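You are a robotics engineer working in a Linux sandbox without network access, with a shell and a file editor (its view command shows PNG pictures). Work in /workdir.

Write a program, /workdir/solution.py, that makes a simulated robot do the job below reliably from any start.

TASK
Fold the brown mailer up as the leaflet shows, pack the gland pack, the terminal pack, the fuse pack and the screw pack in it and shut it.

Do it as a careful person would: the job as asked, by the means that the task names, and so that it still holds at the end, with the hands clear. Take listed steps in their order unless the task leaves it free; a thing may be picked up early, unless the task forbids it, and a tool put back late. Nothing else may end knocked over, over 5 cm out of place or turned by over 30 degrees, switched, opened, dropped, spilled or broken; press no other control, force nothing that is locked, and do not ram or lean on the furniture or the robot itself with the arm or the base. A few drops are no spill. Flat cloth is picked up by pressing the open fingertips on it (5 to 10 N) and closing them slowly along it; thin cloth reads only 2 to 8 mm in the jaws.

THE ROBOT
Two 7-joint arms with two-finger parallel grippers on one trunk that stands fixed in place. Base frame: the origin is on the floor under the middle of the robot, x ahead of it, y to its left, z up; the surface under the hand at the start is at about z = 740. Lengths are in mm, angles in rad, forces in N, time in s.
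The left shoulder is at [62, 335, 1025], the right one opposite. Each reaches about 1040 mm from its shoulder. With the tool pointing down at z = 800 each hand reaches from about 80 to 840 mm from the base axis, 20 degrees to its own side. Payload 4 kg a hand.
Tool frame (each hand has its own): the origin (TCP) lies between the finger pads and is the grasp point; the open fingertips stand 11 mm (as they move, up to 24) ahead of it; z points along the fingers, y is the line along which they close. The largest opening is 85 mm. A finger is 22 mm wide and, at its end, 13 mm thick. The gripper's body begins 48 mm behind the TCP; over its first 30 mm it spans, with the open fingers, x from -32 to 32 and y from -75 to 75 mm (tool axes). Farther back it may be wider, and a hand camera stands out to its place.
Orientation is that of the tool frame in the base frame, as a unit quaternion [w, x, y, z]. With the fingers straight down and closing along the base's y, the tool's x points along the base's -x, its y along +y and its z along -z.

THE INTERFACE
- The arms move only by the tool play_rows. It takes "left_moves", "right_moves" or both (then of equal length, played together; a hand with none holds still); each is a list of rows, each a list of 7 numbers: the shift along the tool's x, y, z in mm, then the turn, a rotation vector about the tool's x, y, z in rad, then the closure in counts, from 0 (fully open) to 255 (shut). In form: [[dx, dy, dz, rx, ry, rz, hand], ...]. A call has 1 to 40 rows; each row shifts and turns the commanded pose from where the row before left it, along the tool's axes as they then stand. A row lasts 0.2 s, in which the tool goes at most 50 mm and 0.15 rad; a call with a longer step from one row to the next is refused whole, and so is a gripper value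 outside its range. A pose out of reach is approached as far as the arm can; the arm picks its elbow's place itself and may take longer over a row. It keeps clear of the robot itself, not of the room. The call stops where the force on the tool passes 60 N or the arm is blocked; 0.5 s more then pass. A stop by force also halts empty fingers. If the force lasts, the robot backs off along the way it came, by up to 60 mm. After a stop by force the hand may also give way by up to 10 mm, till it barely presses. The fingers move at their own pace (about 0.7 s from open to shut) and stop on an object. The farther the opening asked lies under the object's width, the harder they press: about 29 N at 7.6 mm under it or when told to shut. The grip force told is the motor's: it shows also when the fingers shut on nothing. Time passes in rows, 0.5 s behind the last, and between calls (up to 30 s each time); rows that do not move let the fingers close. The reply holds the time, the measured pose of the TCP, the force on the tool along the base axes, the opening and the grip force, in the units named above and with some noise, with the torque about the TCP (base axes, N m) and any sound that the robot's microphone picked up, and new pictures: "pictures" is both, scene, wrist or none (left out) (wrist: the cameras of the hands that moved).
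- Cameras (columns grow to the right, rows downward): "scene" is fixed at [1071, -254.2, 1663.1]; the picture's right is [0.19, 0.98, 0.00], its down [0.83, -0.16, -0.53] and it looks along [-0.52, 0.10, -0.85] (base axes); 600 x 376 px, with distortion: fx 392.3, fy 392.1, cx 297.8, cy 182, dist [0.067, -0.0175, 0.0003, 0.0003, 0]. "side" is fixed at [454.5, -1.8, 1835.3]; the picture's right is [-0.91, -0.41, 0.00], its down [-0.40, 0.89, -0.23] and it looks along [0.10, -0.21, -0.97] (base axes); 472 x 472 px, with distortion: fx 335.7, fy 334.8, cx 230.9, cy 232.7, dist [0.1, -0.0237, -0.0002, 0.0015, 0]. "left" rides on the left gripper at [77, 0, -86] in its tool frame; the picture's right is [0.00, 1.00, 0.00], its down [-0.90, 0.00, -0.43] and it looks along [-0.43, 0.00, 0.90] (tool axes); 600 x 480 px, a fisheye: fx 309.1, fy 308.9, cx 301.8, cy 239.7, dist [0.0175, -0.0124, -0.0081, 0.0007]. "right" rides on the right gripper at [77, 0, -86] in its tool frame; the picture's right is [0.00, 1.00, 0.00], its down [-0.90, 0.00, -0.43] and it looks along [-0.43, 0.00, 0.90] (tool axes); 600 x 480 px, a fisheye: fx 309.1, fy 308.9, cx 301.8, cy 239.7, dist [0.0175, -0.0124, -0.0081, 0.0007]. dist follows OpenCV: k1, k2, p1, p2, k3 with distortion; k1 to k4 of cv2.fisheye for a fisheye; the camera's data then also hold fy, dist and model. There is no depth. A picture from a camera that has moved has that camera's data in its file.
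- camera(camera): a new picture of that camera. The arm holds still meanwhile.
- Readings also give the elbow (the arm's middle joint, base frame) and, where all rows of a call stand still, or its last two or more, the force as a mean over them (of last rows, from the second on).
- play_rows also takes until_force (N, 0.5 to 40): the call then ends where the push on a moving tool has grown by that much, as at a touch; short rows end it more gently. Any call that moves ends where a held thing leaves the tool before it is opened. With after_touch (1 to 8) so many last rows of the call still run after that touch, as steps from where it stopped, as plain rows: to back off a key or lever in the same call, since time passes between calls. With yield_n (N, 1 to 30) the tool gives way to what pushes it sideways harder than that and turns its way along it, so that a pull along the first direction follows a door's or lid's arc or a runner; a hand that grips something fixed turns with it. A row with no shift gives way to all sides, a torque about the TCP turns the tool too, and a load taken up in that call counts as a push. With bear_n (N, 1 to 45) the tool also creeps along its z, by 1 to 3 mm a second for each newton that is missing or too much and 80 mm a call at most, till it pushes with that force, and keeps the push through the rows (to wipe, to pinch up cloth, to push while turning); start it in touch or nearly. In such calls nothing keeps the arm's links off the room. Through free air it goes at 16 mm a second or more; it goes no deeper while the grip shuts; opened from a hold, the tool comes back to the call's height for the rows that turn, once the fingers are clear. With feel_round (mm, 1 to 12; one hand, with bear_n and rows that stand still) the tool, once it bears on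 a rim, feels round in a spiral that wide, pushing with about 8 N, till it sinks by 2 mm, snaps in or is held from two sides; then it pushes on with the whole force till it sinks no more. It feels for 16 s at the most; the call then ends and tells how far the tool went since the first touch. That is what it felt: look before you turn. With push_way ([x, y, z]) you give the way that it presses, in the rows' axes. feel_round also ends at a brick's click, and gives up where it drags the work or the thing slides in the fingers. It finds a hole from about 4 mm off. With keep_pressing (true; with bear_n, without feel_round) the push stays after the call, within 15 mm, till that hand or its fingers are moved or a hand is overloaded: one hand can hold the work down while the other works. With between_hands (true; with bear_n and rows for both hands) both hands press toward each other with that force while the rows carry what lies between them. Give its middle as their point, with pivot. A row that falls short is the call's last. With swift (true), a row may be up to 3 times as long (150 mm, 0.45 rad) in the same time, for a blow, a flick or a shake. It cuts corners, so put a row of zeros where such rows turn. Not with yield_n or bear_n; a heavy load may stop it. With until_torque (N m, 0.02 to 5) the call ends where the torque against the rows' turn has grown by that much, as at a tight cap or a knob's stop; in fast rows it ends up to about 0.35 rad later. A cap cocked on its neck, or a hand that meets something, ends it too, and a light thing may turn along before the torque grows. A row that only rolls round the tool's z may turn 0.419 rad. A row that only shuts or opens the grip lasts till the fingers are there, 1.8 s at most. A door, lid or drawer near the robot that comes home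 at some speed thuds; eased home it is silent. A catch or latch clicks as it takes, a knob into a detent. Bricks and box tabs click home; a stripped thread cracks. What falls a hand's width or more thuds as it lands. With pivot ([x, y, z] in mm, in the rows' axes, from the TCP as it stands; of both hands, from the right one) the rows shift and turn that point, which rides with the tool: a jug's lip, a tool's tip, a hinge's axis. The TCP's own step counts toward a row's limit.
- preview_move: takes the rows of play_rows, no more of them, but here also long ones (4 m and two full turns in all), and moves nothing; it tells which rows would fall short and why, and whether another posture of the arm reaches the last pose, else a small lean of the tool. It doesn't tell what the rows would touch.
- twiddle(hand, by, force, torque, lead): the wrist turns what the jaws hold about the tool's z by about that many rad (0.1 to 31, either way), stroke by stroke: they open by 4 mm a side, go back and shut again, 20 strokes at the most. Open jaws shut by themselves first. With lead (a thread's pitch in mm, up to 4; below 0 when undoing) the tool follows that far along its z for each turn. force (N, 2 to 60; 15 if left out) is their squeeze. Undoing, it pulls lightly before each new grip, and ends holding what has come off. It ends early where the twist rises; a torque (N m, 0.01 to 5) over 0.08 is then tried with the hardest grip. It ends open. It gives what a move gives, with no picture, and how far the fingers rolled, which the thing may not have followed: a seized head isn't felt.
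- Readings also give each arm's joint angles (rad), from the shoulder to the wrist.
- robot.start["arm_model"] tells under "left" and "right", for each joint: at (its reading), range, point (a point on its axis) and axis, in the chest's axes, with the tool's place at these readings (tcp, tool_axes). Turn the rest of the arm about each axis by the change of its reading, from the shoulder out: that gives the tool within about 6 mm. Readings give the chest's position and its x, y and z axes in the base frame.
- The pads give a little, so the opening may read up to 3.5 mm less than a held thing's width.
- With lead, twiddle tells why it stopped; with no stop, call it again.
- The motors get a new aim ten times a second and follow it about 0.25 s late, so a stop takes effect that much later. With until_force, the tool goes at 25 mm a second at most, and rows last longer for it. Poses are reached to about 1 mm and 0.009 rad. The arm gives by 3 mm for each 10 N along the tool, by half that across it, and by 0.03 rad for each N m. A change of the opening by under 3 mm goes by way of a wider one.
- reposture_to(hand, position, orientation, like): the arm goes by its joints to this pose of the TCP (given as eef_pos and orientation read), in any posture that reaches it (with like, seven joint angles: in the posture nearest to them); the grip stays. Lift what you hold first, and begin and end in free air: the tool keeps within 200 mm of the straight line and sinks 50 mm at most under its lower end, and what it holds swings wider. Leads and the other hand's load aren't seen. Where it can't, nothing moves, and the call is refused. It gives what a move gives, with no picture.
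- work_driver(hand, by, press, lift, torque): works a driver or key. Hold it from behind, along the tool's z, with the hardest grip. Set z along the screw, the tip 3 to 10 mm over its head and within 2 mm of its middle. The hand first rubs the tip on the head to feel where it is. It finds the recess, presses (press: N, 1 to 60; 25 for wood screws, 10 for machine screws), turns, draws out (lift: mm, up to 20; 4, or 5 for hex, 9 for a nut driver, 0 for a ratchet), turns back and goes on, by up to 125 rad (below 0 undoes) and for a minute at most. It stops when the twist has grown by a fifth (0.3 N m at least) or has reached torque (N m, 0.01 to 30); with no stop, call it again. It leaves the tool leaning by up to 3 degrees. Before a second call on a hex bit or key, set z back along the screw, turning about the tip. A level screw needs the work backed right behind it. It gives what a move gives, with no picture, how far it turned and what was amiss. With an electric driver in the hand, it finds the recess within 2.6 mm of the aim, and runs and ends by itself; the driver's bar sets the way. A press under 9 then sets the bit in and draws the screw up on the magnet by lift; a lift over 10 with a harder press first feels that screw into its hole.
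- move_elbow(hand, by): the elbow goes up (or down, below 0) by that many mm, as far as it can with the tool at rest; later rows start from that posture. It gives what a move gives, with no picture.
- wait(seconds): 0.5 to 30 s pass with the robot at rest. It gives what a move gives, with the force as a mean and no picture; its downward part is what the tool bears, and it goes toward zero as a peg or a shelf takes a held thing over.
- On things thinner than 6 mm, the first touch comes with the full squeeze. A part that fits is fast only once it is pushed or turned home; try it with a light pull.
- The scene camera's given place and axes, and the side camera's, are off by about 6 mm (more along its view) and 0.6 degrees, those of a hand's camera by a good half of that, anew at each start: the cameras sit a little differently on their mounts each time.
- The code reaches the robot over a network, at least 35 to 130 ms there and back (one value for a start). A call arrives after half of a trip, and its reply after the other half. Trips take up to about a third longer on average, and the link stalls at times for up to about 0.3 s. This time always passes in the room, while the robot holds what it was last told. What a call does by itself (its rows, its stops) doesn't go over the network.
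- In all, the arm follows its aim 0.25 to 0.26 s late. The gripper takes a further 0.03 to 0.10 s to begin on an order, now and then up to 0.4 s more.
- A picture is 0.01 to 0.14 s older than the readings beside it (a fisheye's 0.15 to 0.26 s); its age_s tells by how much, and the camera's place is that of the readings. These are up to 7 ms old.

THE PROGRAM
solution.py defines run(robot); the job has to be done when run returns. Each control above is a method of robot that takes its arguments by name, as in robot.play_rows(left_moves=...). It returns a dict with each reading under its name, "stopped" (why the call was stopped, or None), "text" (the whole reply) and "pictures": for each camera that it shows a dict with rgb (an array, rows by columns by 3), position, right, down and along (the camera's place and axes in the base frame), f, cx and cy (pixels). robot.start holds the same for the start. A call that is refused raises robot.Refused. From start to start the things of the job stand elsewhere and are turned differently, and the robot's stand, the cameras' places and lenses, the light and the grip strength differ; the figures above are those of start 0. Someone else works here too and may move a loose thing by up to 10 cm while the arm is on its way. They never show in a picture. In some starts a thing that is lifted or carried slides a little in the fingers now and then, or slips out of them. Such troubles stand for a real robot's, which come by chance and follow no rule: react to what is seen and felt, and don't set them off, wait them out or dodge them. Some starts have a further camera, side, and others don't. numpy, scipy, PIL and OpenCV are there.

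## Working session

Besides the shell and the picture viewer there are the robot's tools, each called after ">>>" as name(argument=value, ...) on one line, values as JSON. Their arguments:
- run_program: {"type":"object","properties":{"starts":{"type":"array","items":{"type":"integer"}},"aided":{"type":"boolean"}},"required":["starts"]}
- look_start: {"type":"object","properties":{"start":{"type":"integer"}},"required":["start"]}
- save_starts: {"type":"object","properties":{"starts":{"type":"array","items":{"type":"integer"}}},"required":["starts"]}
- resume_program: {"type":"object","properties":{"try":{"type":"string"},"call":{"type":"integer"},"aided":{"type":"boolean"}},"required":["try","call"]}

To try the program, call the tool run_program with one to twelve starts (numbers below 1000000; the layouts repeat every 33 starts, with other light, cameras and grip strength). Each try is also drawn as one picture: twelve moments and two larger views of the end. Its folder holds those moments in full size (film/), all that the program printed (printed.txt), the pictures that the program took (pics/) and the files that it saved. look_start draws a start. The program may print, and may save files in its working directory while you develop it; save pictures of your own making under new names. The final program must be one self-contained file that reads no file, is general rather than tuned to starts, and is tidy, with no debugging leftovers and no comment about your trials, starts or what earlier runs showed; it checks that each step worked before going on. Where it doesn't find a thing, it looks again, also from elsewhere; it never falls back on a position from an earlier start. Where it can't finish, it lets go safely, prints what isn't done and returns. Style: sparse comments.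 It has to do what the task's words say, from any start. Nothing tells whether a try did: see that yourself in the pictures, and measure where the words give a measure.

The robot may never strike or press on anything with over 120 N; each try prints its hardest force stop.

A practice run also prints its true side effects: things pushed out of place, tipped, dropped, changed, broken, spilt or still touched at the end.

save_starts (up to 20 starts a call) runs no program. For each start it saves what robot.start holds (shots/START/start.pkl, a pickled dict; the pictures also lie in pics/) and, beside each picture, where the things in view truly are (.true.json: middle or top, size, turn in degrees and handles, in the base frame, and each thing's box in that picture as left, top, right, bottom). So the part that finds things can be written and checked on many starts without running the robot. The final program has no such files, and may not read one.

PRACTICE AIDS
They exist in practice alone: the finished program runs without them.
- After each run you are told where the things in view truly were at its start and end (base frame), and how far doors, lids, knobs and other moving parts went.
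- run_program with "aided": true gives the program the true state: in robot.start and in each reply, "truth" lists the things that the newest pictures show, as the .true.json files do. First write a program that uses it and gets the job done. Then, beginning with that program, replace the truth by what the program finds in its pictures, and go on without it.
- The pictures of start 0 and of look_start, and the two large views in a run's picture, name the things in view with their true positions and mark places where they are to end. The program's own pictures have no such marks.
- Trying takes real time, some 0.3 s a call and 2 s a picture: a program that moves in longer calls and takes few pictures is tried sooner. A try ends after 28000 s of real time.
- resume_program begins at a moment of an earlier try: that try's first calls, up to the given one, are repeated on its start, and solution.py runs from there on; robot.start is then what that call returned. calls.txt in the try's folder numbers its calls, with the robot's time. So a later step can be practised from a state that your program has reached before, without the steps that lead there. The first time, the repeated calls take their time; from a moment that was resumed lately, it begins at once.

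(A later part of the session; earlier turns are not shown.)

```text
truly, parts that move: brown mailer right inner wall turns from 90 (shut) to 0 (open) degrees: 0 at the start, -2.7 to 13.4 on the way, 7 at the end; brown mailer left front ear turns from 90 (shut) to 0 (open) degrees: -0 at the start, -27.9 to 161.3 on the way, 89.5 at the end; brown mailer right wall top turns from 90 (shut) to 0 (open) degrees: 0 at the start, -0.2 to 98.1 on the way, 97.2 at the end; brown mailer right outer wall turns from 90 (shut) to 0 (open) degrees: 0 at the start, -0.1 to 90.5 on the way, 58.5 at the end; brown mailer front wall turns from 90 (shut) to 0 (open) degrees: 0 at the start, 0 to 147 on the way, 87.2 at the end; brown mailer right back ear turns from 90 (shut) to 0 (open) degrees: 0 at the start, -36.4 to 151.2 on the way, 88.8 at the end; brown mailer right front ear turns from 90 (shut) to 0 (open) degrees: -0 at the start, -27.9 to 158.8 on the way, 93.3 at the end; brown mailer left outer wall turns from 90 (shut) to 0 (open) degrees: 0 at the start, -0.1 to 90.5 on the way, 89.5 at the end
AGAIN stopped in row 9 (left hand): the force on the tool changed by as much as was asked; the commanded pose  t495
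AGAIN stopped in row 6 (left hand): the force on the tool passed its limit at 60 N (the readings are from afte t538
AGAIN stopped in row 4 (left hand): the force on the tool changed by as much as was asked; the commanded pose  t593
TROUBLE in side2 the side wall didn't fold

start 98: the program ran to its end; ended at 716 s after 397 calls; force stops 0; side effects: none; picture: runs/087_start98/film.png
truly, at the start (base frame, mm): brown mailer middle [607.0, -107.0, 741.0], turned 144.0 degrees; gland pack middle [526.0, 218.0, 751.0], turned 72.0 degrees; brown mailer inside top [604.0, -110.0, 743.0], turned 144.0 degrees; terminal pack middle [755.0, -335.0, 750.0], turned -36.0 degrees; fuse pack middle [655.0, 141.0, 749.0], turned 129.0 degrees; screw pack middle [709.0, -462.0, 749.0], turned 140.0 degrees; brown mailer right inner wall middle [441.0, 12.0, 741.0], turned to 0.0 degrees (shut 90.0, open 0.0); brown mailer right wall top middle [468.0, -8.0, 741.0], turned to 0.0 degrees (shut 90.0, open 0.0); brown mailer right front ear middle [557.0, 45.0, 741.0], turned to -0.0 degrees (shut 90.0, open 0.0); brown mailer lid middle [497.0, -261.0, 741.0], turned to 0.0 degrees (shut 90.0, open 0.0); brown mailer tuck flap middle [444.0, -335.0, 741.0], turned to -0.0 degrees (shut 90.0, open 0.0); brown mailer right outer wall middle [497.0, -28.0, 741.0], turned to 0.0 degrees (shut 90.0, open 0.0); brown mailer right lid wing middle [402.0, -195.0, 741.0], turned to 0.0 degrees (shut 90.0, open 0.0); brown mailer back wall middle [551.0, -185.0, 741.0], turned to -0.0 degrees (shut 90.0, open 0.0); brown mailer left lid wing middle [590.0, -329.0, 741.0], turned to 0.0 degrees (shut 90.0, open 0.0); brown mailer right back ear middle [447.0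, -109.0, 741.0], turned to 0.0 degrees (shut 90.0, open 0.0)
truly, at the end (base frame, mm): brown mailer left wall top middle [464.0, -100.0, 804.0], turned to 92.5 degrees (shut 90.0, open 0.0); brown mailer right wall top middle [472.0, 100.0, 804.0], turned to 92.2 degrees (shut 90.0, open 0.0); brown mailer left outer wall middle [464.0, -104.0, 773.0], turned to 89.6 degrees (shut 90.0, open 0.0); brown mailer right outer wall middle [472.0, 103.0, 773.0], turned to 89.6 degrees (shut 90.0, open 0.0); brown mailer left lid wing middle [461.0, -93.0, 781.0], turned to 88.5 degrees (shut 90.0, open 0.0); brown mailer right lid wing middle [468.0, 92.0, 781.0], turned to 88.9 degrees (shut 90.0, open 0.0); brown mailer left inner wall middle [464.0, -97.0, 773.0], turned to 87.2 degrees (shut 90.0, open 0.0); brown mailer right inner wall middle [471.0, 96.0, 773.0], turned to 87.2 degrees (shut 90.0, open 0.0); brown mailer lid middle [463.0, 0.0, 805.0], turned to 92.7 degrees (shut 90.0, open 0.0); brown mailer back wall middle [402.0, 2.0, 773.0], turned to 87.0 degrees (shut 90.0, open 0.0); brown mailer tuck flap middle [527.0, -2.0, 777.0], turned to 86.7 degrees (shut 90.0, open 0.0); brown mailer front wall middle [531.0, -3.0, 773.0], turned to 91.2 degrees (shut 90.0, open 0.0)
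truly, parts that move: brown mailer right inner wall turns from 90 (shut) to 0 (open) degrees: 0 at the start, 0 to 109.6 on the way, 87.2 at the end; brown mailer right wall top turns from 90 (shut) to 0 (open) degrees: 0 at the start, 0 to 98.4 on the way, 92.2 at the end; brown mailer right front ear turns from 90 (shut) to 0 (open) degrees: -0 at the start, -34.3 to 158.6 on the way, 89.6 at the end; brown mailer lid turns from 90 (shut) to 0 (open) degrees: 0 at the start, -0.8 to 92.7 on the way, 92.7 at the end; brown mailer tuck flap turns from 90 (shut) to 0 (open) degrees: -0 at the start, -0 to 127.7 on the way, 86.7 at the end; brown mailer right outer wall turns from 90 (shut) to 0 (open) degrees: 0 at the start, -0.1 to 90.5 on the way, 89.6 at the end; brown mailer right lid wing turns from 90 (shut) to 0 (open) degrees: 0 at the start, -0.3 to 94.5 on the way, 88.9 at the end; brown mailer back wall turns from 90 (shut) to 0 (open) degrees: -0 at the start, -0.1 to 150.2 on the way, 87 at the end
AGAIN the fuse pack isn't held as it should be t539
reached shut

start 76: the program ran to its end; ended at 704 s after 389 calls; force stops 0; side effects: none; picture: runs/087_start76/film.png
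truly, at the start (base frame, mm): brown mailer middle [531.0, 24.0, 741.0], turned -125.0 degrees; gland pack middle [375.0, 332.0, 751.0], turned -137.0 degrees; brown mailer inside top [535.0, 21.0, 743.0], turned -125.0 degrees; terminal pack middle [415.0, -233.0, 750.0], turned 164.0 degrees; fuse pack middle [391.0, 203.0, 749.0], turned 92.0 degrees; screw pack middle [544.0, -428.0, 749.0], turned 12.0 degrees; brown mailer right back ear middle [536.0, -136.0, 741.0], turned to 0.0 degrees (shut 90.0, open 0.0); brown mailer right inner wall middle [416.0, -145.0, 741.0], turned to 0.0 degrees (shut 90.0, open 0.0); brown mailer right wall top middle [435.0, -116.0, 741.0], turned to 0.0 degrees (shut 90.0, open 0.0); brown mailer right lid wing middle [623.0, -180.0, 741.0], turned to 0.0 degrees (shut 90.0, open 0.0); brown mailer right outer wall middle [455.0, -88.0, 741.0], turned to 0.0 degrees (shut 90.0, open 0.0); brown mailer right front ear middle [381.0, -29.0, 741.0], turned to -0.0 degrees (shut 90.0, open 0.0); brown mailer back wall middle [610.0, -31.0, 741.0], turned to -0.0 degrees (shut 90.0, open 0.0); brown mailer left front ear middle [527.0, 183.0, 741.0], turned to -0.0 degrees (shut 90.0, open 0.0); brown mailer front wall middle [453.0, 78.0, 741.0], turned to 0.0 degrees (shut 90.0, open 0.0); brown mailer lid middle [688.0, -84.0, 741.0], turned to 0.0 degrees (shut 90.0, open 0.0)
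truly, at the end (base frame, mm): brown mailer right wall top middle [483.0, 104.0, 804.0], turned to 92.5 degrees (shut 90.0, open 0.0); brown mailer left wall top middle [466.0, -96.0, 805.0], turned to 88.1 degrees (shut 90.0, open 0.0); brown mailer right outer wall middle [483.0, 107.0, 773.0], turned to 89.6 degrees (shut 90.0, open 0.0); brown mailer left outer wall middle [465.0, -99.0, 773.0], turned to 89.6 degrees (shut 90.0, open 0.0); brown mailer right lid wing middle [478.0, 97.0, 781.0], turned to 89.0 degrees (shut 90.0, open 0.0); brown mailer right inner wall middle [482.0, 100.0, 773.0], turned to 86.9 degrees (shut 90.0, open 0.0); brown mailer left lid wing middle [462.0, -88.0, 781.0], turned to 88.8 degrees (shut 90.0, open 0.0); brown mailer left inner wall middle [466.0, -92.0, 774.0], turned to 91.4 degrees (shut 90.0, open 0.0); brown mailer lid middle [469.0, 5.0, 805.0], turned to 93.3 degrees (shut 90.0, open 0.0); brown mailer back wall middle [409.0, 10.0, 773.0], turned to 86.5 degrees (shut 90.0, open 0.0); brown mailer tuck flap middle [533.0, -1.0, 777.0], turned to 86.0 degrees (shut 90.0, open 0.0); brown mailer front wall middle [537.0, -1.0, 773.0], turned to 91.2 degrees (shut 90.0, open 0.0)
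truly, parts that move: brown mailer right back ear turns from 90 (shut) to 0 (open) degrees: 0 at the start, -41.1 to 158.5 on the way, 89.5 at the end; brown mailer right inner wall turns from 90 (shut) to 0 (open) degrees: 0 at the start, 0 to 108.3 on the way, 86.9 at the end; brown mailer right wall top turns from 90 (shut) to 0 (open) degrees: 0 at the start, 0 to 98.4 on the way, 92.5 at the end; brown mailer right lid wing turns from 90 (shut) to 0 (open) degrees: 0 at the start, -0.8 to 94.1 on the way, 89 at the end; brown mailer right outer wall turns from 90 (shut) to 0 (open) degrees: 0 at the start, -0.1 to 90.5 on the way, 89.6 at the end; brown mailer right front ear turns from 90 (shut) to 0 (open) degrees: -0 at the start, -28.1 to 161.4 on the way, 89.6 at the end; brown mailer back wall turns from 90 (shut) to 0 (open) degrees: -0 at the start, -0 to 151.2 on the way, 86.5 at the end; brown mailer left front ear turns from 90 (shut) to 0 (open) degrees: -0 at the start, -28.1 to 159.3 on the way, 90 at the end
reached shut

start 68: the program ran to its end; ended at 996 s after 557 calls; force stops 1, the hardest at 60 N; side effects: none; picture: runs/087_start68/film.png
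truly, at the start (base frame, mm): brown mailer middle [541.0, -36.0, 743.0], turned -50.0 degrees; gland pack middle [467.0, 319.0, 751.0], turned 54.0 degrees; brown mailer inside top [544.0, -34.0, 744.0], turned -50.0 degrees; terminal pack middle [358.0, -182.0, 750.0], turned 171.0 degrees; fuse pack middle [311.0, 215.0, 749.0], turned 128.0 degrees; screw pack middle [524.0, -334.0, 749.0], turned 159.0 degrees; brown mailer left back ear middle [530.0, 123.0, 742.0], turned to 1.0 degrees (shut 90.0, open 0.0); brown mailer left lid wing middle [612.0, 175.0, 743.0], turned to 0.6 degrees (shut 90.0, open 0.0); brown mailer left wall top middle [431.0, 93.0, 742.0], turned to 0.1 degrees (shut 90.0, open 0.0); brown mailer left inner wall middle [409.0, 119.0, 742.0], turned to 0.0 degrees (shut 90.0, open 0.0); brown mailer left outer wall middle [454.0, 67.0, 742.0], turned to 0.7 degrees (shut 90.0, open 0.0); brown mailer back wall middle [614.0, 25.0, 743.0], turned to -0.0 degrees (shut 90.0, open 0.0); brown mailer right front ear middle [552.0, -196.0, 744.0], turned to -0.2 degrees (shut 90.0, open 0.0); brown mailer lid middle [686.0, 86.0, 744.0], turned to 1.1 degrees (shut 90.0, open 0.0); brown mailer left front ear middle [386.0, 1.0, 742.0], turned to 0.7 degrees (shut 90.0, open 0.0); brown mailer front wall middle [468.0, -98.0, 743.0], turned to 0.1 degrees (shut 90.0, open 0.0)
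truly, at the end (base frame, mm): brown mailer middle [467.0, 1.0, 741.0], turned 91.0 degrees; brown mailer right wall top middle [466.0, 101.0, 805.0], turned to 89.5 degrees (shut 90.0, open 0.0); brown mailer left wall top middle [469.0, -100.0, 804.0], turned to 92.0 degrees (shut 90.0, open 0.0); brown mailer right outer wall middle [466.0, 104.0, 773.0], turned to 89.6 degrees (shut 90.0, open 0.0); brown mailer left outer wall middle [469.0, -103.0, 773.0], turned to 89.6 degrees (shut 90.0, open 0.0); brown mailer right lid wing middle [463.0, 93.0, 781.0], turned to 89.0 degrees (shut 90.0, open 0.0); brown mailer right inner wall middle [466.0, 97.0, 774.0], turned to 89.9 degrees (shut 90.0, open 0.0); brown mailer left lid wing middle [466.0, -92.0, 781.0], turned to 88.5 degrees (shut 90.0, open 0.0); brown mailer right front ear middle [501.0, 101.0, 771.0], turned to 89.6 degrees (shut 90.0, open 0.0); brown mailer left inner wall middle [469.0, -96.0, 773.0], turned to 87.8 degrees (shut 90.0, open 0.0); brown mailer lid middle [463.0, 0.0, 804.0], turned to 92.6 degrees (shut 90.0, open 0.0); brown mailer back wall middle [402.0, 0.0, 773.0], turned to 87.6 degrees (shut 90.0, open 0.0); brown mailer tuck flap middle [527.0, 1.0, 776.0], turned to 86.8 degrees (shut 90.0, open 0.0); brown mailer front wall middle [531.0, 1.0, 773.0], turned to 91.2 degrees (shut 90.0, open 0.0)
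truly, parts that move: brown mailer left back ear turns from 90 (shut) to 0 (open) degrees: 1 at the start, -34.2 to 154.7 on the way, 89.6 at the end; brown mailer left lid wing turns from 90 (shut) to 0 (open) degrees: 0.6 at the start, -0.1 to 93 on the way, 88.5 at the end; brown mailer left wall top turns from 90 (shut) to 0 (open) degrees: 0.1 at the start, -0.5 to 98.1 on the way, 92 at the end; brown mailer left inner wall turns from 90 (shut) to 0 (open) degrees: 0 at the start, 0 to 109.4 on the way, 87.8 at the end; brown mailer left outer wall turns from 90 (shut) to 0 (open) degrees: 0.7 at the start, -0.1 to 90.5 on the way, 89.6 at the end; brown mailer back wall turns from 90 (shut) to 0 (open) degrees: -0 at the start, -0.1 to 149.5 on the way, 87.6 at the end; brown mailer right front ear turns from 90 (shut) to 0 (open) degrees: -0.2 at the start, -27.9 to 158 on the way, 89.6 at the end; brown mailer lid turns from 90 (shut) to 0 (open) degrees: 1.1 at the start, -0.1 to 92.6 on the way, 92.6 at the end
AGAIN stopped in row 5 (left hand): the force on the tool passed its limit at 60 N (the readings are from afte t46
AGAIN stopped in row 3 (left hand): the force on the tool changed by as much as was asked; the commanded pose  t686
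AGAIN stopped in row 9 (right hand): the held thing left the tool; the commanded pose is now the measured one t789
reached shut

start 83: the program ran to its end; ended at 227 s after 132 calls; force stops 1, the hardest at 60 N; side effects: none; picture: runs/087_start83/film.png
truly, at the start (base frame, mm): brown mailer middle [563.0, -3.0, 742.0], turned -53.0 degrees; gland pack middle [401.0, 307.0, 751.0], turned 3.0 degrees; brown mailer inside top [566.0, -1.0, 744.0], turned -53.0 degrees; terminal pack middle [396.0, -143.0, 750.0], turned 79.0 degrees; fuse pack middle [494.0, 343.0, 749.0], turned -98.0 degrees; screw pack middle [502.0, -322.0, 749.0], turned 42.0 degrees; brown mailer right front ear middle [564.0, -163.0, 742.0], turned to 0.7 degrees (shut 90.0, open 0.0); brown mailer front wall middle [487.0, -60.0, 742.0], turned to 0.2 degrees (shut 90.0, open 0.0); brown mailer right outer wall middle [644.0, -112.0, 742.0], turned to 0.5 degrees (shut 90.0, open 0.0); brown mailer right wall top middle [664.0, -140.0, 742.0], turned to 0.1 degrees (shut 90.0, open 0.0); brown mailer right inner wall middle [685.0, -167.0, 742.0], turned to 0.1 degrees (shut 90.0, open 0.0); brown mailer left inner wall middle [441.0, 161.0, 742.0], turned to 0.1 degrees (shut 90.0, open 0.0); brown mailer left wall top middle [462.0, 133.0, 742.0], turned to -0.1 degrees (shut 90.0, open 0.0); brown mailer left back ear middle [562.0, 156.0, 743.0], turned to -0.2 degrees (shut 90.0, open 0.0); brown mailer left outer wall middle [483.0, 105.0, 742.0], turned to -0.9 degrees (shut 90.0, open 0.0); brown mailer left lid wing middle [647.0, 203.0, 745.0], turned to 0.0 degrees (shut 90.0, open 0.0)
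truly, at the end (base frame, mm): brown mailer middle [646.0, -24.0, 743.0], turned -53.0 degrees; gland pack middle [401.0, 307.0, 751.0], turned 3.0 degrees; brown mailer inside top [649.0, -22.0, 745.0], turned -53.0 degrees; terminal pack middle [396.0, -143.0, 750.0], turned 79.0 degrees; fuse pack middle [494.0, 343.0, 749.0], turned -98.0 degrees; screw pack middle [502.0, -322.0, 749.0], turned 42.0 degrees; brown mailer left inner wall middle [524.0, 140.0, 743.0], turned to -0.0 degrees (shut 90.0, open 0.0); brown mailer left wall top middle [545.0, 112.0, 743.0], turned to -0.1 degrees (shut 90.0, open 0.0); brown mailer left back ear middle [645.0, 136.0, 746.0], turned to -0.1 degrees (shut 90.0, open 0.0); brown mailer right front ear middle [647.0, -183.0, 742.0], turned to 0.8 degrees (shut 90.0, open 0.0); brown mailer left outer wall middle [565.0, 84.0, 744.0], turned to -1.1 degrees (shut 90.0, open 0.0); brown mailer front wall middle [570.0, -81.0, 742.0], turned to 0.4 degrees (shut 90.0, open 0.0); brown mailer left lid wing middle [730.0, 183.0, 747.0], turned to -0.0 degrees (shut 90.0, open 0.0); brown mailer left front ear middle [494.0, 23.0, 744.0], turned to 0.4 degrees (shut 90.0, open 0.0); brown mailer right outer wall middle [727.0, -132.0, 743.0], turned to 0.4 degrees (shut 90.0, open 0.0); brown mailer right wall top middle [747.0, -160.0, 742.0], turned to 0.1 degrees (shut 90.0, open 0.0)
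truly, parts that move: brown mailer right front ear turns from 90 (shut) to 0 (open) degrees: 0.7 at the start, -0.2 to 1.8 on the way, 0.8 at the end; brown mailer front wall turns from 90 (shut) to 0 (open) degrees: 0.2 at the start, -0.1 to 2.3 on the way, 0.4 at the end; brown mailer right outer wall turns from 90 (shut) to 0 (open) degrees: 0.5 at the start, 0.1 to 2 on the way, 0.4 at the end; brown mailer right wall top turns from 90 (shut) to 0 (open) degrees: 0.1 at the start, 0 to 0.1 on the way, 0.1 at the end; brown mailer right inner wall turns from 90 (shut) to 0 (open) degrees: 0.1 at the start, 0.1 to 0.1 on the way, 0.1 at the end; brown mailer left inner wall turns from 90 (shut) to 0 (open) degrees: 0.1 at the start, 0 to 0.4 on the way, -0 at the end; brown mailer left wall top turns from 90 (shut) to 0 (open) degrees: -0.1 at the start, -0.1 to 0.2 on the way, -0.1 at the end; brown mailer left back ear turns from 90 (shut) to 0 (open) degrees: -0.2 at the start, -0.2 to -0 on the way, -0.1 at the end
AGAIN stopped in row 6 (left hand): the force on the tool passed its limit at 60 N (the readings are from afte t204
TROUBLE in free the sheet is stuck fast under the leaflet
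```

```bash
cd /workdir; for s in 97 90; do echo == $s; f=$(find runs/087_start$s -name log.txt); sed -n '/^-- ears2/,/^-- fill/p' $f | cut -c1-200 | head -60; done
```

```text
== 97
-- ears2
pinch 3.1 t364 B=76 F=87 L=7 lFE=-12 rBE=89 rFE=94 rLW=22 | 504,-4,742 y91 t0 | (41.4 -64.7 32.6) (1.1 0.4 13.9) | (213.1 -62.3 229.6) (-0.3 -0.1 0.0)
ear t381 B=84 F=87 L=7 lBE=152 lFE=-12 rBE=89 rFE=94 | 504,-4,742 y91 t0 | (41.4 -64.8 32.4) (0.5 0.4 14.1) | (64.4 33.9 17.5) (0.3 -0.5 -0.0)
back ear t382 B=84 F=87 L=7 lBE=90 lFE=-12 rBE=89 rFE=94 | 504,-4,742 y91 t0 | (41.4 -64.8 32.3) (-0.0 -0.4 14.5) | (70.0 -9.9 85.6) (0.0 -0.3 0.6)
ear t396 B=84 F=87 lBE=90 lFE=161 rBE=89 rFE=94 | 503,-4,742 y91 t0 | (41.3 -64.6 32.1) (0.5 0.6 13.9) | (62.0 -34.0 24.8) (0.0 0.5 -0.1)
ears t398 F=87 lBE=90 lFE=95 rBE=89 rFE=94 | 503,-4,742 y91 t0 | (41.3 -64.6 32.0) (0.1 0.5 14.1) | (121.4 -23.4 89.4) (-0.4 0.4 0.9)
SEE look t406 (502.1 -3.3 91.1) err (-0.9 0.7 0.1) n980 res0.23 u(0.2 0.3 0.1) F=86 lFE=90 rFE=90 B=84 L=7 lBE=90 rBE=90 | true lFE=95 rBE=89 rFE=94 rLW=22
-- side1
pinch 2.9 t414 B=83 F=88 L=8 lFE=95 rBE=89 rFE=94 rLW=22 | 501,-4,742 y90 t0 | (41.9 -64.4 32.9) (-0.4 -0.5 14.1) | (214.8 -64.9 229.8) (-0.0 1.2 -0.3)
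nudge t420 B=86 F=87 lBE=90 lFE=95 rBE=89 rFE=94 rLW=22 | 501,-4,742 y90 t0 | (41.8 -64.4 32.8) (-0.2 -0.4 13.3) | (138.1 79.5 134.3) (-0.1 -0.2 -0.1)
nudged t422 B=86 F=87 L=8 lFE=95 rBE=89 rFE=94 rLW=22 | 501,-4,742 y90 t0 | (41.9 -64.4 32.8) (0.1 0.1 14.1) | (200.2 105.4 133.9) (0.6 0.3 -0.6)
tipped t426 B=86 F=87 lFE=95 rBE=89 rFE=94 rOW=5 | 500,0,752 y90 t6 | (48.3 -63.8 39.3) (0.3 1.3 0.5) | (243.1 -1.5 10.1) (0.1 0.0 1.0)
under t428 B=86 F=87 lBE=90 lIW=4 lOW=8 lWT=4 rBE=89 rFE=94 | 502,-3,742 y90 t0 | (42.6 -65.6 32.7) (3.7 -0.4 11.3) | (226.9 0.9 8.2) (1.3 -0.4 1.0)
54 t431 F=87 lBE=90 lFE=95 lIW=9 lOW=43 lWT=10 rBE=89 rFE=94 | 502,-3,741 y90 t0 | (42.6 -65.5 32.7) (2.0 0.7 11.6) | (193.1 1.6 87.4) (2.5 0.6 1.4)
94 t435 F=87 lBE=90 lFE=95 lIW=5 lOW=90 lWT=6 rBE=89 rFE=94 | 502,-3,741 y90 t0 | (42.6 -65.6 32.6) (1.3 -0.2 12.1) | (134.5 1.2 100.3) (1.5 -0.7 0.9)
45 t436 F=88 lBE=92 lFE=95 lIW=13 lOW=90 lWT=33 rBE=89 rFE=94 | 502,-3,741 y90 t0 | (42.6 -65.6 32.6) (1.9 0.7 12.2) | (108.3 1.1 89.2) (0.8 -0.8 2.2)
90 t437 F=88 lBE=92 lFE=95 lIW=12 lOW=90 lWT=76 rBE=89 rFE=94 | 502,-3,741 y90 t0 | (42.6 -65.6 32.5) (1.7 0.4 11.9) | (94.4 0.6 64.1) (1.7 0.6 2.7)
down t440 B=86 F=88 lBE=90 lFE=92 lIW=55 lOW=90 lWT=98 rBE=89 rFE=94 | 502,-3,741 y90 t0 | (42.5 -65.5 32.6) (1.6 0.1 11.4) | (88.7 1.2 8.0) (-0.9 0.5 0.8)
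closed 11.6 t442 F=88 lBE=90 lFE=90 lIW=108 lOW=90 lWT=70 rBE=89 rFE=94 | 502,-5,743 y91 t1 | (41.2 -65.3 32.3) (0.0 -0.2 11.5) | (100.6 0.3 12.2) (1.6 1.1 -3.4)
shut 9.2 t444 F=89 lBE=90 lFE=90 lIW=110 lOW=90 lWT=70 rBE=89 rFE=94 | 502,-4,743 y91 t2 | (41.6 -65.5 32.2) (0.3 -0.4 11.4) | (101.0 0.3 12.5) (1.1 -0.0 -3.1)
push 9.2 t445 F=88 lBE=90 lFE=90 lIW=110 lOW=90 lWT=70 rBE=89 rFE=94 | 502,-4,741 y91 t0 | (41.6 -65.3 32.2) (0.1 -0.4 11.0) | (101.2 0.5 10.5) (2.1 2.7 11.5)
open t447 F=88 lBE=90 lFE=90 lIW=104 lOW=90 lWT=76 rBE=89 rFE=94 | 502,-4,742 y91 t0 | (41.6 -65.4 32.2) (0.7 0.2 11.4) | (100.6 0.1 7.4) (0.3 0.3 0.0)
pressed t452 F=88 lBE=90 lFE=90 lIW=86 lOW=90 lWT=94 rBE=89 rFE=94 | 502,-4,741 y91 t0 | (41.6 -65.4 32.1) (0.3 -0.8 10.6) | (97.9 0.5 64.9) (-1.0 1.5 28.2) heard: click, click
SEE look t460 (501.7 -3.6 90.9) err (-0.3 0.4 -0.1) n1032 res0.30 u(0.3 0.3 0.1) F=88 lFE=90 rFE=90 B=86 L=8 lBE=90 rBE=90 rOW=88 rWT=90 rIW=90 | true lFE=90 lIW=86 lOW=90 lWT=94 rFE=94 rLW=22
-- side2
pinch 3.1 t468 B=86 F=88 L=8 lBE=90 lFE=90 lIW=86 lOW=90 lWT=94 rFE=94 | 501,-4,742 y92 t1 | (216.9 -60.2 232.1) (-0.1 -1.0 -0.6) | (42.0 -65.6 32.0) (2.1 1.3 10.7)
nudge t474 B=86 F=88 lBE=90 lFE=90 lIW=86 lOW=90 lWT=94 rBE=89 rFE=94 rLW=22 | 501,-4,742 y92 t1 | (132.8 80.2 134.0) (0.3 -0.2 -0.0) | (42.0 -65.8 32.0) (1.1 1.7 10.6)
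nudged t477 B=86 F=88 L=8 lBE=90 lFE=90 lIW=86 lOW=90 lWT=94 rFE=94 rLW=22 | 501,-4,742 y92 t1 | (197.5 106.9 135.3) (-0.0 -0.2 -0.4) | (41.9 -65.8 32.0) (1.8 1.2 10.9)
tipped t480 B=86 F=88 lBE=90 lFE=90 lIW=86 lOW=90 lWT=94 | 501,-6,757 y92 t7 | (247.6 0.4 9.6) (0.9 0.4 -0.3) | (46.6 -65.6 41.1) (0.0 -0.7 -0.3)
under t482 B=86 F=88 lBE=90 lFE=90 lIW=86 lOW=90 lWT=94 rIW=4 rOW=9 rWT=4 | 502,-5,742 y91 t0 | (224.1 0.7 9.5) (0.5 -0.5 0.0) | (43.1 -66.2 32.2) (1.4 1.4 13.6)
54 t485 F=87 lBE=90 lFE=90 lIW=86 lOW=90 lWT=94 rIW=10 rLW=22 rOW=41 rWT=10 | 502,-5,742 y91 t0 | (195.1 -1.4 87.1) (3.2 0.9 1.3) | (43.1 -66.2 32.1) (1.9 1.3 13.2)
94 t489 F=87 lFE=90 lIW=86 lOW=90 lWT=94 rFE=94 rIW=5 rLW=92 rOW=88 rWT=6 | 501,-6,741 y92 t0 | (135.4 -2.9 101.9) (3.2 -1.0 2.6) | (43.4 -65.6 32.0) (2.1 1.6 13.2)
45 t491 F=87 lFE=90 lIW=86 lOW=90 lWT=94 rFE=94 rIW=13 rLW=144 rOW=90 rWT=15 | 501,-6,741 y92 t0 | (111.2 -3.1 92.3) (3.2 -1.5 4.4) | (43.4 -65.6 31.9) (2.7 2.3 13.8)
90 t492 F=87 lFE=90 lIW=86 lWT=94 rBE=91 rFE=94 rIW=13 rLW=163 rOW=90 rWT=39 | 501,-6,741 y92 t0 | (93.7 -2.9 67.4) (0.2 -1.0 4.9) | (43.4 -65.6 31.9) (2.1 1.8 13.5)
AGAIN stopped in row 9 (left hand): the force on the tool changed by as much as was asked; the commanded pose now lies on the row's line, as far along as the tool got t495 F=87 lFE=90 lIW=86 lWT=94 rB
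SEE look t509 (499.2 -11.1 92.9) err (0.2 0.9 0.9) n871 res0.36 u(0.3 0.3 0.1) F=88 lFE=90 rFE=90 B=84 L=4 lBE=90 rBE=90 rOW=88 rWT=90 rIW=90 lOW=88 lWT=86 lIW=90 | true lFE=90 lIW=86 lOW=90 lWT=94 rF
pinch 3.2 t516 B=85 F=87 L=2 lBE=90 lFE=90 lIW=86 lOW=90 lWT=94 rFE=94 rIW=4 | 500,-13,741 y93 t0 | (219.1 -71.3 229.0) (0.2 0.3 -0.3) | (41.3 -66.6 31.4) (-2.1 -0.0 8.3)
flat t525 F=87 lBE=90 lFE=90 lIW=86 lOW=90 lWT=94 rBE=83 rIW=4 rOW=50 rWT=81 | 500,-13,741 y93 t0 | (212.5 -0.4 2.7) (0.1 -0.1 -0.0) | (41.4 -66.6 31.3) (-0.6 0.4 8.3)
flattened t527 B=85 F=87 lBE=90 lFE=90 lIW=86 lOW=90 lWT=94 rIW=4 rLW=21 rWT=80 | 500,-13,741 y93 t0 | (211.9 2.4 113.2) (-0.3 -0.2 -0.1) | (41.4 -66.6 31.3) (-0.7 0.4 8.2)
nudge t534 F=87 lBE=90 lFE=90 lIW=86 lOW=90 lWT=94 rBE=83 rIW=4 rLW=20 rWT=79 | 500,-13,741 y93 t0 | (139.5 79.0 134.6) (-0.1 0.1 -0.1) | (41.4 -66.6 31.3) (-0.7 0.6 8.2)
nudged t536 B=85 F=87 lBE=90 lFE=90 lIW=86 lOW=90 lWT=94 rFE=94 rIW=4 rLW=20 | 500,-13,741 y93 t0 | (198.9 103.9 136.3) (-0.2 0.0 -0.2) | (41.4 -66.6 31.3) (0.1 1.1 7.9)
AGAIN stopped in row 6 (left hand): the force on the tool passed its limit at 60 N (the readings are from after the stop); the commanded pose is now the measured one t538 B=85 F=87 lBE=90 lFE=90 lIW=8
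SEE look t547 (500.3 -12.6 93.5) err (0.3 0.4 0.5) n866 res0.32 u(0.3 0.3 0.1) F=88 lFE=90 rFE=90 B=85 L=3 lBE=90 rBE=90 rOW=88 rWT=90 rIW=90 lOW=53 lWT=39 lIW=46 | true lFE=90 lOW=90 lWT=94 rFE=94 rI
pinch 3.3 t555 B=85 F=87 L=3 lBE=90 lFE=90 lIW=86 lOW=90 lWT=94 rFE=94 | 500,-14,742 y94 t0 | (215.8 -62.7 233.4) (0.3 0.6 0.6) | (41.7 -64.9 32.8) (-0.8 0.2 12.9)
flat t564 F=87 lBE=90 lFE=90 lIW=86 lOW=90 lWT=94 rBE=83 rIW=-3 rWT=2 | 500,-14,741 y94 t0 | (212.8 0.3 2.9) (-1.6 1.9 5.3) | (41.8 -64.8 32.8) (-1.0 0.0 12.9)
flattened t566 B=85 F=87 lBE=90 lFE=90 lIW=86 lOW=90 lWT=94 rIW=-2 rLW=43 rWT=19 | 500,-14,742 y94 t0 | (213.9 1.3 106.4) (-0.1 0.4 -0.1) | (41.8 -64.9 32.8) (-0.1 -0.3 13.5)
nudge t573 B=85 F=87 lBE=90 lFE=90 lIW=86 lOW=90 lWT=94 rBE=83 rIW=-2 rLW=43 | 500,-14,742 y94 t0 | (135.9 78.9 138.3) (0.1 -0.5 -0.0) | (41.8 -64.9 32.7) (-1.0 0.2 13.2)
nudged t575 B=85 F=87 lBE=90 lFE=90 lIW=86 lOW=90 lWT=94 rFE=94 rIW=-2 rLW=43 | 500,-14,742 y94 t0 | (199.0 104.7 132.9) (0.9 0.2 -0.2) | (41.9 -64.9 32.7) (-0.6 0.3 13.1)
tipped t578 B=85 F=87 lBE=90 lFE=90 lIW=86 lOW=90 lWT=94 rIW=-2 rOW=13 rWT=19 | 498,-17,753 y94 t6 | (251.8 -0.7 13.1) (0.4 -0.0 1.2) | (46.6 -64.0 39.7) (-1.2 1.0 0.0)
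under t581 B=85 F=87 lBE=90 lFE=90 lIW=86 lOW=90 lWT=94 rIW=-2 rOW=13 rWT=19 | 500,-15,742 y94 t0 | (221.8 0.4 8.4) (0.6 -0.0 -0.5) | (42.2 -65.6 32.6) (1.2 0.4 13.4)
54 t584 F=87 lBE=90 lFE=90 lIW=86 lOW=90 lWT=94 rIW=1 rLW=43 rOW=31 rWT=36 | 500,-15,742 y94 t0 | (192.1 -0.0 86.3) (1.2 0.0 1.5) | (42.1 -65.5 32.6) (1.5 1.4 13.2)
94 t588 F=87 lFE=90 lIW=86 lOW=90 lWT=94 rFE=94 rIW=4 rLW=97 rOW=62 rWT=60 | 500,-15,742 y94 t0 | (133.3 -0.7 100.6) (2.7 1.0 2.1) | (42.0 -65.6 32.6) (1.3 0.6 12.2)
45 t590 F=87 lFE=90 lIW=86 lOW=90 lWT=94 rFE=94 rIW=5 rLW=122 rOW=63 rWT=64 | 500,-15,742 y94 t0 | (109.2 -0.5 89.9) (3.7 0.3 0.4) | (42.1 -65.6 32.5) (2.1 0.8 13.0)
90 t592 F=87 lFE=90 lIW=86 lWT=94 rBE=86 rFE=93 rIW=9 rLW=145 rOW=58 rWT=87 | 500,-15,741 y94 t0 | (94.5 -0.4 63.2) (2.8 -0.9 2.1) | (42.1 -65.6 32.5) (1.4 0.4 12.7)
AGAIN stopped in row 4 (left hand): the force on the tool changed by as much as was asked; the commanded pose now lies on the row's line, as far along as the tool got t593 F=87 lFE=90 lIW=86 lWT=94 rB
SEE look t604 (500.3 -34.2 95.1) err (0.3 0.8 0.1) n883 res0.34 u(0.4 0.3 0.2) F=89 lFE=90 rFE=90 B=84 L=3 lBE=90 rBE=90 rOW=88 rWT=90 rIW=90 lOW=59 lWT=93 lIW=90 | true lBE=90 lFE=90 lIW=86 lOW=90 lW
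TROUBLE in side2 the side wall didn't fold
at t604 lBE=90 lFE=90 lIW=86 lOW=90 lWT=94 rIW=7 rLW=62 rWT=97 | 500,-35,741 y95 t0 | (235.2 -68.6 230.0) (0.3 -0.3 0.1) | (194.8 -54.7 229.4) (0.1 -0.1 -0.0)
[0.185, 0.469, 0.26, 1.494, -0.499, 1.23, -1.408] [0.372, 0.613, 0.684, 1.354, -0.71, 1.452, -1.129]
== 90
-- ears2
pinch 2.7 t416 B=82 F=87 L=5 lFE=-12 rBE=94 rFE=93 | 510,0,742 y89 t0 | (42.1 -66.1 32.4) (0.6 0.7 13.3) | (211.7 -59.2 231.1) (-1.3 0.2 0.9)
ear t434 B=77 F=87 lBE=155 lFE=-12 rBE=94 rFE=93 | 510,0,742 y89 t0 | (42.0 -66.1 32.1) (0.9 0.9 13.4) | (62.7 35.9 12.4) (0.2 -0.6 0.1)
back ear t435 B=77 F=87 L=5 lBE=92 lFE=-12 rBE=94 rFE=93 | 510,0,742 y89 t0 | (42.0 -66.1 32.0) (0.8 -0.3 13.1) | (65.7 -9.0 86.2) (-0.1 0.3 -0.5)
ear t449 B=77 F=87 lBE=92 lFE=160 rBE=94 rFE=93 | 510,0,742 y89 t0 | (41.9 -66.1 31.8) (0.7 0.1 12.1) | (60.3 -35.3 25.9) (0.2 0.4 0.0)
ears t451 F=87 lBE=92 lFE=94 rBE=94 rFE=93 | 510,0,742 y89 t0 | (41.9 -66.1 31.8) (0.2 0.6 12.5) | (121.2 -22.1 89.1) (-0.2 -0.2 -1.5)
SEE look t459 (510.0 -1.8 89.7) err (0.0 -0.8 -0.3) n991 res0.19 u(0.2 0.3 0.1) F=86 lFE=89 rFE=89 B=77 L=6 lBE=92 rBE=92 | true lBE=92 lFE=94 rBE=94 rFE=93
-- side1
pinch 2.5 t468 B=77 F=87 L=5 lFE=94 rBE=94 rFE=93 | 511,0,741 y89 t0 | (42.2 -66.1 30.4) (0.7 0.4 8.0) | (215.4 -62.9 227.0) (-0.4 -0.3 0.1)
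nudge t473 B=87 F=87 L=5 lBE=91 lFE=94 rBE=94 rFE=93 | 511,-1,742 y89 t0 | (41.9 -66.1 30.2) (0.4 -0.6 8.3) | (135.9 79.1 133.7) (-0.2 -0.3 -0.1)
nudged t475 B=87 F=87 L=5 lFE=94 rBE=94 rFE=93 | 510,-1,742 y89 t0 | (41.8 -65.9 30.1) (0.3 -0.6 8.4) | (199.4 102.7 134.0) (-0.6 0.4 -0.8)
tipped t478 B=86 F=87 lFE=94 rBE=94 rFE=93 rOW=6 rWT=1 | 509,1,757 y89 t8 | (47.0 -64.6 40.0) (-0.6 -1.0 0.6) | (244.1 0.5 8.3) (-0.5 -0.5 -0.1)
under t481 B=86 F=87 lBE=91 lIW=4 lOW=9 lWT=5 rBE=94 rFE=93 rWT=1 | 510,-1,742 y89 t0 | (41.9 -66.1 30.0) (-1.4 1.7 9.0) | (224.7 -0.5 11.3) (0.2 -0.3 -0.2)
54 t484 F=87 lBE=91 lFE=94 lIW=9 lOW=42 lWT=10 rBE=94 rFE=93 | 511,0,742 y89 t0 | (42.5 -66.5 29.5) (0.0 -0.2 10.5) | (194.7 0.7 88.2) (1.5 -0.1 0.5)
94 t488 F=87 lBE=91 lFE=94 lIW=5 lOW=90 lWT=5 rBE=94 rFE=93 | 511,0,742 y89 t0 | (43.0 -66.7 29.3) (1.3 1.6 10.0) | (134.5 1.0 100.2) (0.7 0.2 1.1)
45 t489 F=88 lBE=92 lFE=94 lIW=13 lOW=90 lWT=33 rBE=94 rFE=93 | 511,1,741 y89 t0 | (43.1 -66.8 29.6) (1.2 0.0 8.7) | (107.6 -0.6 88.9) (2.2 2.3 1.5)
90 t490 F=88 lBE=92 lFE=94 lIW=11 lOW=90 lWT=77 rBE=94 rFE=93 | 511,1,741 y89 t0 | (43.2 -66.8 29.5) (0.8 0.5 8.3) | (94.3 -0.8 63.8) (2.1 -1.2 2.4)
down t494 B=86 F=88 lBE=90 lFE=90 lIW=61 lOW=89 lWT=98 rBE=93 rFE=93 | 511,1,741 y89 t0 | (43.1 -66.8 29.5) (1.1 0.6 9.3) | (91.3 -0.6 7.3) (-0.8 0.0 2.2)
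closed 9.4 t496 F=88 lBE=90 lFE=90 lIW=110 lOW=90 lWT=70 rBE=93 rFE=93 | 512,-1,743 y89 t1 | (42.2 -67.2 29.8) (0.9 0.4 9.0) | (99.0 -0.8 12.1) (1.9 1.1 -3.4)
shut 9.4 t497 F=88 lBE=90 lFE=90 lIW=110 lOW=90 lWT=70 rBE=93 rFE=93 | 512,-1,743 y89 t1 | (42.3 -67.2 29.8) (0.7 0.2 9.0) | (98.9 -0.7 12.0) (0.8 0.1 -3.8)
push 9.4 t498 F=88 lBE=90 lFE=90 lIW=110 lOW=90 lWT=70 rBE=93 rFE=93 | 512,-1,741 y89 t0 | (42.2 -67.0 29.4) (-1.0 -0.7 8.4) | (99.0 -0.7 10.1) (-1.0 2.1 7.7)
open t500 F=88 lBE=90 lFE=90 lIW=104 lOW=90 lWT=75 rBE=93 rFE=93 | 512,0,742 y89 t0 | (42.5 -67.2 29.4) (-0.0 -0.3 8.8) | (99.1 -0.6 8.0) (0.0 0.1 -0.1)
pressed t506 F=88 lBE=90 lFE=90 lIW=88 lOW=90 lWT=93 rBE=93 rFE=93 | 512,0,741 y89 t0 | (42.5 -67.7 29.1) (-0.6 -1.6 6.9) | (98.5 0.5 65.0) (-0.6 3.6 32.5) heard: click, click
SEE look t516 (510.8 -1.2 89.3) err (0.8 -0.2 0.3) n1315 res0.28 u(0.2 0.3 0.1) F=88 lFE=89 rFE=89 B=87 L=3 lBE=92 rBE=92 rOW=89 rWT=90 rIW=90 | true lFE=90 lIW=87 lOW=90 lWT=93 rFE=93 rWT=1
-- side2
pinch 2.9 t524 B=86 F=88 L=5 lBE=90 lFE=90 lIW=87 lOW=90 lWT=93 rFE=93 | 511,-2,742 y90 t1 | (217.3 -58.7 230.2) (-0.8 0.2 0.1) | (41.9 -65.7 31.0) (-1.3 1.8 11.0)
nudge t529 B=86 F=88 lBE=90 lFE=90 lIW=87 lOW=90 lWT=93 rBE=93 rFE=93 rLW=2 | 511,-2,742 y90 t1 | (137.2 78.3 134.7) (0.1 0.2 0.3) | (42.0 -66.0 31.0) (-0.8 -0.1 9.7)
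nudged t531 B=86 F=88 L=5 lBE=90 lFE=90 lIW=87 lOW=90 lWT=93 rFE=93 rLW=2 | 511,-2,742 y90 t1 | (201.0 106.3 134.8) (0.9 0.3 -0.7) | (42.1 -65.9 30.9) (-1.1 0.7 10.9)
tipped t534 B=86 F=88 lBE=90 lFE=90 lIW=87 lOW=90 lWT=93 | 510,-9,744 y90 t1 | (246.7 -2.5 7.7) (0.0 -0.5 1.0) | (48.7 -65.7 39.7) (1.2 0.7 1.0)
under t537 B=86 F=87 lBE=90 lFE=90 lIW=87 lOW=90 lWT=93 | 511,-4,742 y90 t1 | (225.1 -2.0 8.8) (0.4 -0.2 0.9) | (44.6 -67.3 37.7) (4.2 2.5 21.4)
54 t540 F=87 lBE=90 lFE=90 lIW=87 lOW=90 lWT=93 rLW=1 | 511,-4,742 y90 t0 | (192.3 -0.6 84.0) (0.3 0.8 -0.4) | (44.4 -67.3 37.7) (4.5 1.8 21.4)
94 t545 F=87 lBE=90 lFE=90 lIW=87 lOW=90 lWT=93 rBE=93 rFE=93 rLW=1 | 511,-4,742 y90 t0 | (132.8 -1.1 101.4) (-0.1 -0.0 -0.2) | (44.2 -67.4 37.6) (4.1 1.9 20.6)
45 t547 F=87 lBE=90 lFE=90 lIW=87 lOW=90 lWT=93 rBE=93 rFE=93 rLW=1 | 511,-4,742 y90 t0 | (109.5 1.0 87.9) (-0.7 -0.4 0.2) | (44.2 -67.4 37.6) (2.7 2.7 22.3)
90 t548 F=87 lFE=90 lIW=87 lOW=90 lWT=93 rBE=93 rFE=93 rLW=1 | 511,-4,742 y90 t0 | (93.5 -1.9 61.3) (0.3 0.0 -0.2) | (44.0 -67.2 37.9) (2.5 1.8 23.2)
down t551 B=86 F=87 lFE=90 lIW=87 lOW=90 lWT=92 rBE=93 rFE=93 | 511,-4,742 y90 t0 | (90.4 0.2 7.7) (1.0 -0.2 -0.3) | (43.9 -67.2 37.8) (2.4 0.5 22.3)
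closed 8.0 t553 F=87 lFE=90 lIW=87 lOW=90 lWT=92 rBE=92 rFE=92 | 511,-4,742 y90 t0 | (97.7 1.2 13.7) (-0.1 -0.1 0.0) | (43.9 -67.3 37.8) (2.4 1.5 21.5)
shut 3.0 t554 F=87 lFE=90 lIW=87 lOW=90 lWT=92 rBE=88 rFE=89 | 512,-4,742 y90 t0 | (98.7 0.9 13.4) (-2.1 2.1 1.3) | (43.8 -67.3 37.8) (2.2 1.6 21.0)
push 3.0 t556 F=88 lFE=90 lIW=87 lOW=90 lWT=92 rBE=88 rFE=88 | 512,-4,741 y90 t0 | (99.3 0.7 12.7) (-0.4 3.8 16.4) | (43.7 -67.2 37.8) (2.6 2.0 21.7)
open t558 F=87 lFE=90 lIW=87 lOW=90 lWT=92 rBE=88 rFE=88 | 512,-4,742 y90 t0 | (100.1 -0.6 6.8) (0.0 -0.1 0.2) | (43.7 -67.5 37.7) (2.1 1.1 21.5)
pressed t565 F=87 lFE=90 lIW=87 lOW=90 lWT=92 rBE=89 rFE=88 rLW=1 | 512,-3,741 y90 t0 | (103.2 4.2 49.4) (0.2 -2.0 4.1) | (43.6 -67.5 37.6) (1.8 1.1 21.0)
pressed t571 F=87 L=6 lFE=90 lIW=87 lOW=90 lWT=92 rBE=86 rFE=87 rLW=1 | 511,-4,741 y91 t0 | (94.8 28.0 76.3) (2.2 -0.3 51.0) | (43.4 -67.3 37.2) (1.0 0.4 20.2)
pressed t578 F=88 lFE=90 lIW=87 lOW=90 lWT=92 rBE=86 rFE=88 rLW=1 | 511,-4,742 y91 t0 | (98.7 -28.5 60.6) (1.2 6.5 24.1) | (43.4 -67.1 37.1) (1.2 1.1 20.5)
SEE look t587 (512.7 -4.0 90.5) err (0.7 -1.0 0.5) n1358 res0.27 u(0.2 0.3 0.1) F=89 lFE=89 rFE=89 B=87 L=2 lBE=92 rBE=92 rOW=89 rWT=90 rIW=90 lOW=1 lWT=-0 lIW=-0 | true T=-1 lFE=90 lIW=87 lOW=90 lWT=
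AGAIN side wall t587 T=-1 lFE=90 lIW=87 lOW=90 lWT=92 rFE=84 rLW=1 | 512,-3,741 y90 t0 | (216.9 -64.1 230.1) (0.2 -0.1 0.2) | (213.0 -52.9 231.9) (0.0 -0.1 -0.2)
pinch 2.9 t596 B=85 F=88 L=5 lBE=90 lFE=90 lIW=87 lOW=90 lWT=92 rFE=84 | 513,-4,742 y91 t1 | (217.0 -64.1 230.2) (-0.5 -0.6 0.0) | (41.7 -66.9 33.0) (1.3 2.1 10.3)
nudge t601 B=85 F=88 L=6 lBE=90 lFE=90 lIW=87 lOW=90 lWT=92 rBE=86 rLW=2 | 514,-4,742 y91 t1 | (136.3 78.9 132.4) (0.1 0.1 -0.3) | (41.6 -66.9 33.0) (1.2 0.6 10.7)
nudged t603 B=85 F=88 L=6 lBE=90 lFE=90 lIW=87 lOW=90 lWT=92 rFE=84 rLW=1 | 514,-3,742 y91 t1 | (200.2 105.1 136.3) (-0.4 -0.9 -0.4) | (41.6 -66.9 33.0) (0.5 0.3 9.8)
tipped t606 B=85 F=88 lBE=90 lFE=90 lIW=87 lOW=90 lWT=92 | 514,-4,758 y91 t8 | (248.9 0.8 12.4) (-0.3 -0.5 0.4) | (45.2 -67.1 42.8) (0.3 0.6 -0.5)
under t609 F=88 lBE=90 lFE=90 lIW=87 lOW=90 lWT=92 rFE=84 rIW=4 rOW=8 rWT=4 | 512,-4,742 y91 t1 | (225.5 -1.2 8.6) (1.5 -0.0 1.0) | (42.0 -65.5 32.9) (-0.2 1.1 14.1)
54 t612 F=88 lBE=90 lFE=90 lIW=87 lOW=90 lWT=92 rIW=9 rLW=1 rOW=45 rWT=10 | 512,-4,742 y91 t0 | (191.3 -2.3 84.0) (1.2 0.9 0.7) | (42.1 -65.4 32.8) (0.9 0.4 13.9)
94 t616 F=87 lFE=90 lIW=87 lOW=90 lWT=92 rFE=90 rIW=6 rLW=1 rOW=90 rWT=7 | 512,-5,742 y91 t0 | (133.9 -1.4 99.3) (1.0 -0.2 0.7) | (42.1 -65.3 32.8) (1.2 0.6 12.9)
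45 t618 F=87 lFE=90 lIW=87 lOW=90 lWT=92 rFE=90 rIW=13 rLW=1 rOW=90 rWT=33 | 512,-5,741 y91 t0 | (108.0 -0.5 88.6) (2.3 -2.0 2.7) | (42.1 -65.3 32.8) (1.5 0.2 13.2)
90 t619 F=87 lFE=90 lIW=87 lWT=92 rBE=90 rFE=90 rIW=12 rLW=1 rOW=90 rWT=78 | 512,-5,742 y91 t0 | (94.3 0.1 62.6) (1.7 1.0 2.3) | (42.1 -65.3 32.8) (0.9 0.2 13.3)
down t622 F=87 lFE=90 lIW=87 lOW=90 lWT=92 rBE=90 rFE=90 rIW=58 rOW=90 rWT=98 | 512,-5,742 y91 t0 | (89.2 -0.3 5.7) (-0.2 0.1 0.9) | (42.1 -65.3 32.8) (1.3 1.2 13.9)
closed 9.7 t624 F=88 lFE=90 lIW=87 lOW=90 lWT=92 rBE=90 rFE=90 rIW=108 rOW=90 rWT=72 | 512,-4,743 y91 t2 | (100.2 -0.5 11.7) (2.2 0.4 -4.4) | (41.9 -65.6 32.9) (0.9 -0.1 13.8)
shut 9.1 t625 F=88 lFE=90 lIW=87 lOW=90 lWT=92 rBE=90 rFE=90 rIW=108 rOW=90 rWT=72 | 512,-4,744 y91 t2 | (100.2 -0.8 12.2) (-1.0 -0.5 -4.8) | (41.9 -65.6 33.0) (0.6 -0.3 13.8)
push 9.1 t627 F=88 lFE=90 lIW=87 lOW=90 lWT=92 rBE=90 rFE=90 rIW=108 rOW=90 rWT=72 | 512,-4,742 y91 t1 | (100.4 -0.6 10.4) (-1.3 -0.6 7.9) | (41.6 -65.1 32.7) (-1.1 1.1 13.3)
open t628 F=88 lFE=90 lIW=87 lOW=90 lWT=92 rBE=90 rFE=90 rIW=104 rOW=90 rWT=75 | 512,-4,742 y91 t1 | (100.9 -0.4 7.9) (-0.2 -0.0 0.3) | (41.6 -65.4 32.7) (-0.1 0.8 13.6)
pressed t636 F=87 lFE=90 lIW=88 lWT=92 rBE=90 rFE=90 rIW=86 rLW=1 rOW=90 rWT=94 | 512,-4,741 y91 t0 | (98.1 0.6 65.0) (0.0 2.9 28.6) | (41.7 -65.3 32.7) (-0.5 -0.3 12.6) heard: click, click
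SEE look t646 (512.9 -4.6 91.0) err (0.9 -0.6 0.0) n1412 res0.28 u(0.3 0.3 0.1) F=88 lFE=89 rFE=89 B=86 L=4 lBE=92 rBE=92 rOW=89 rWT=90 rIW=90 lOW=89 lWT=78 lIW=91 | true T=-1 lFE=90 lOW=90 lWT=92 rFE
```

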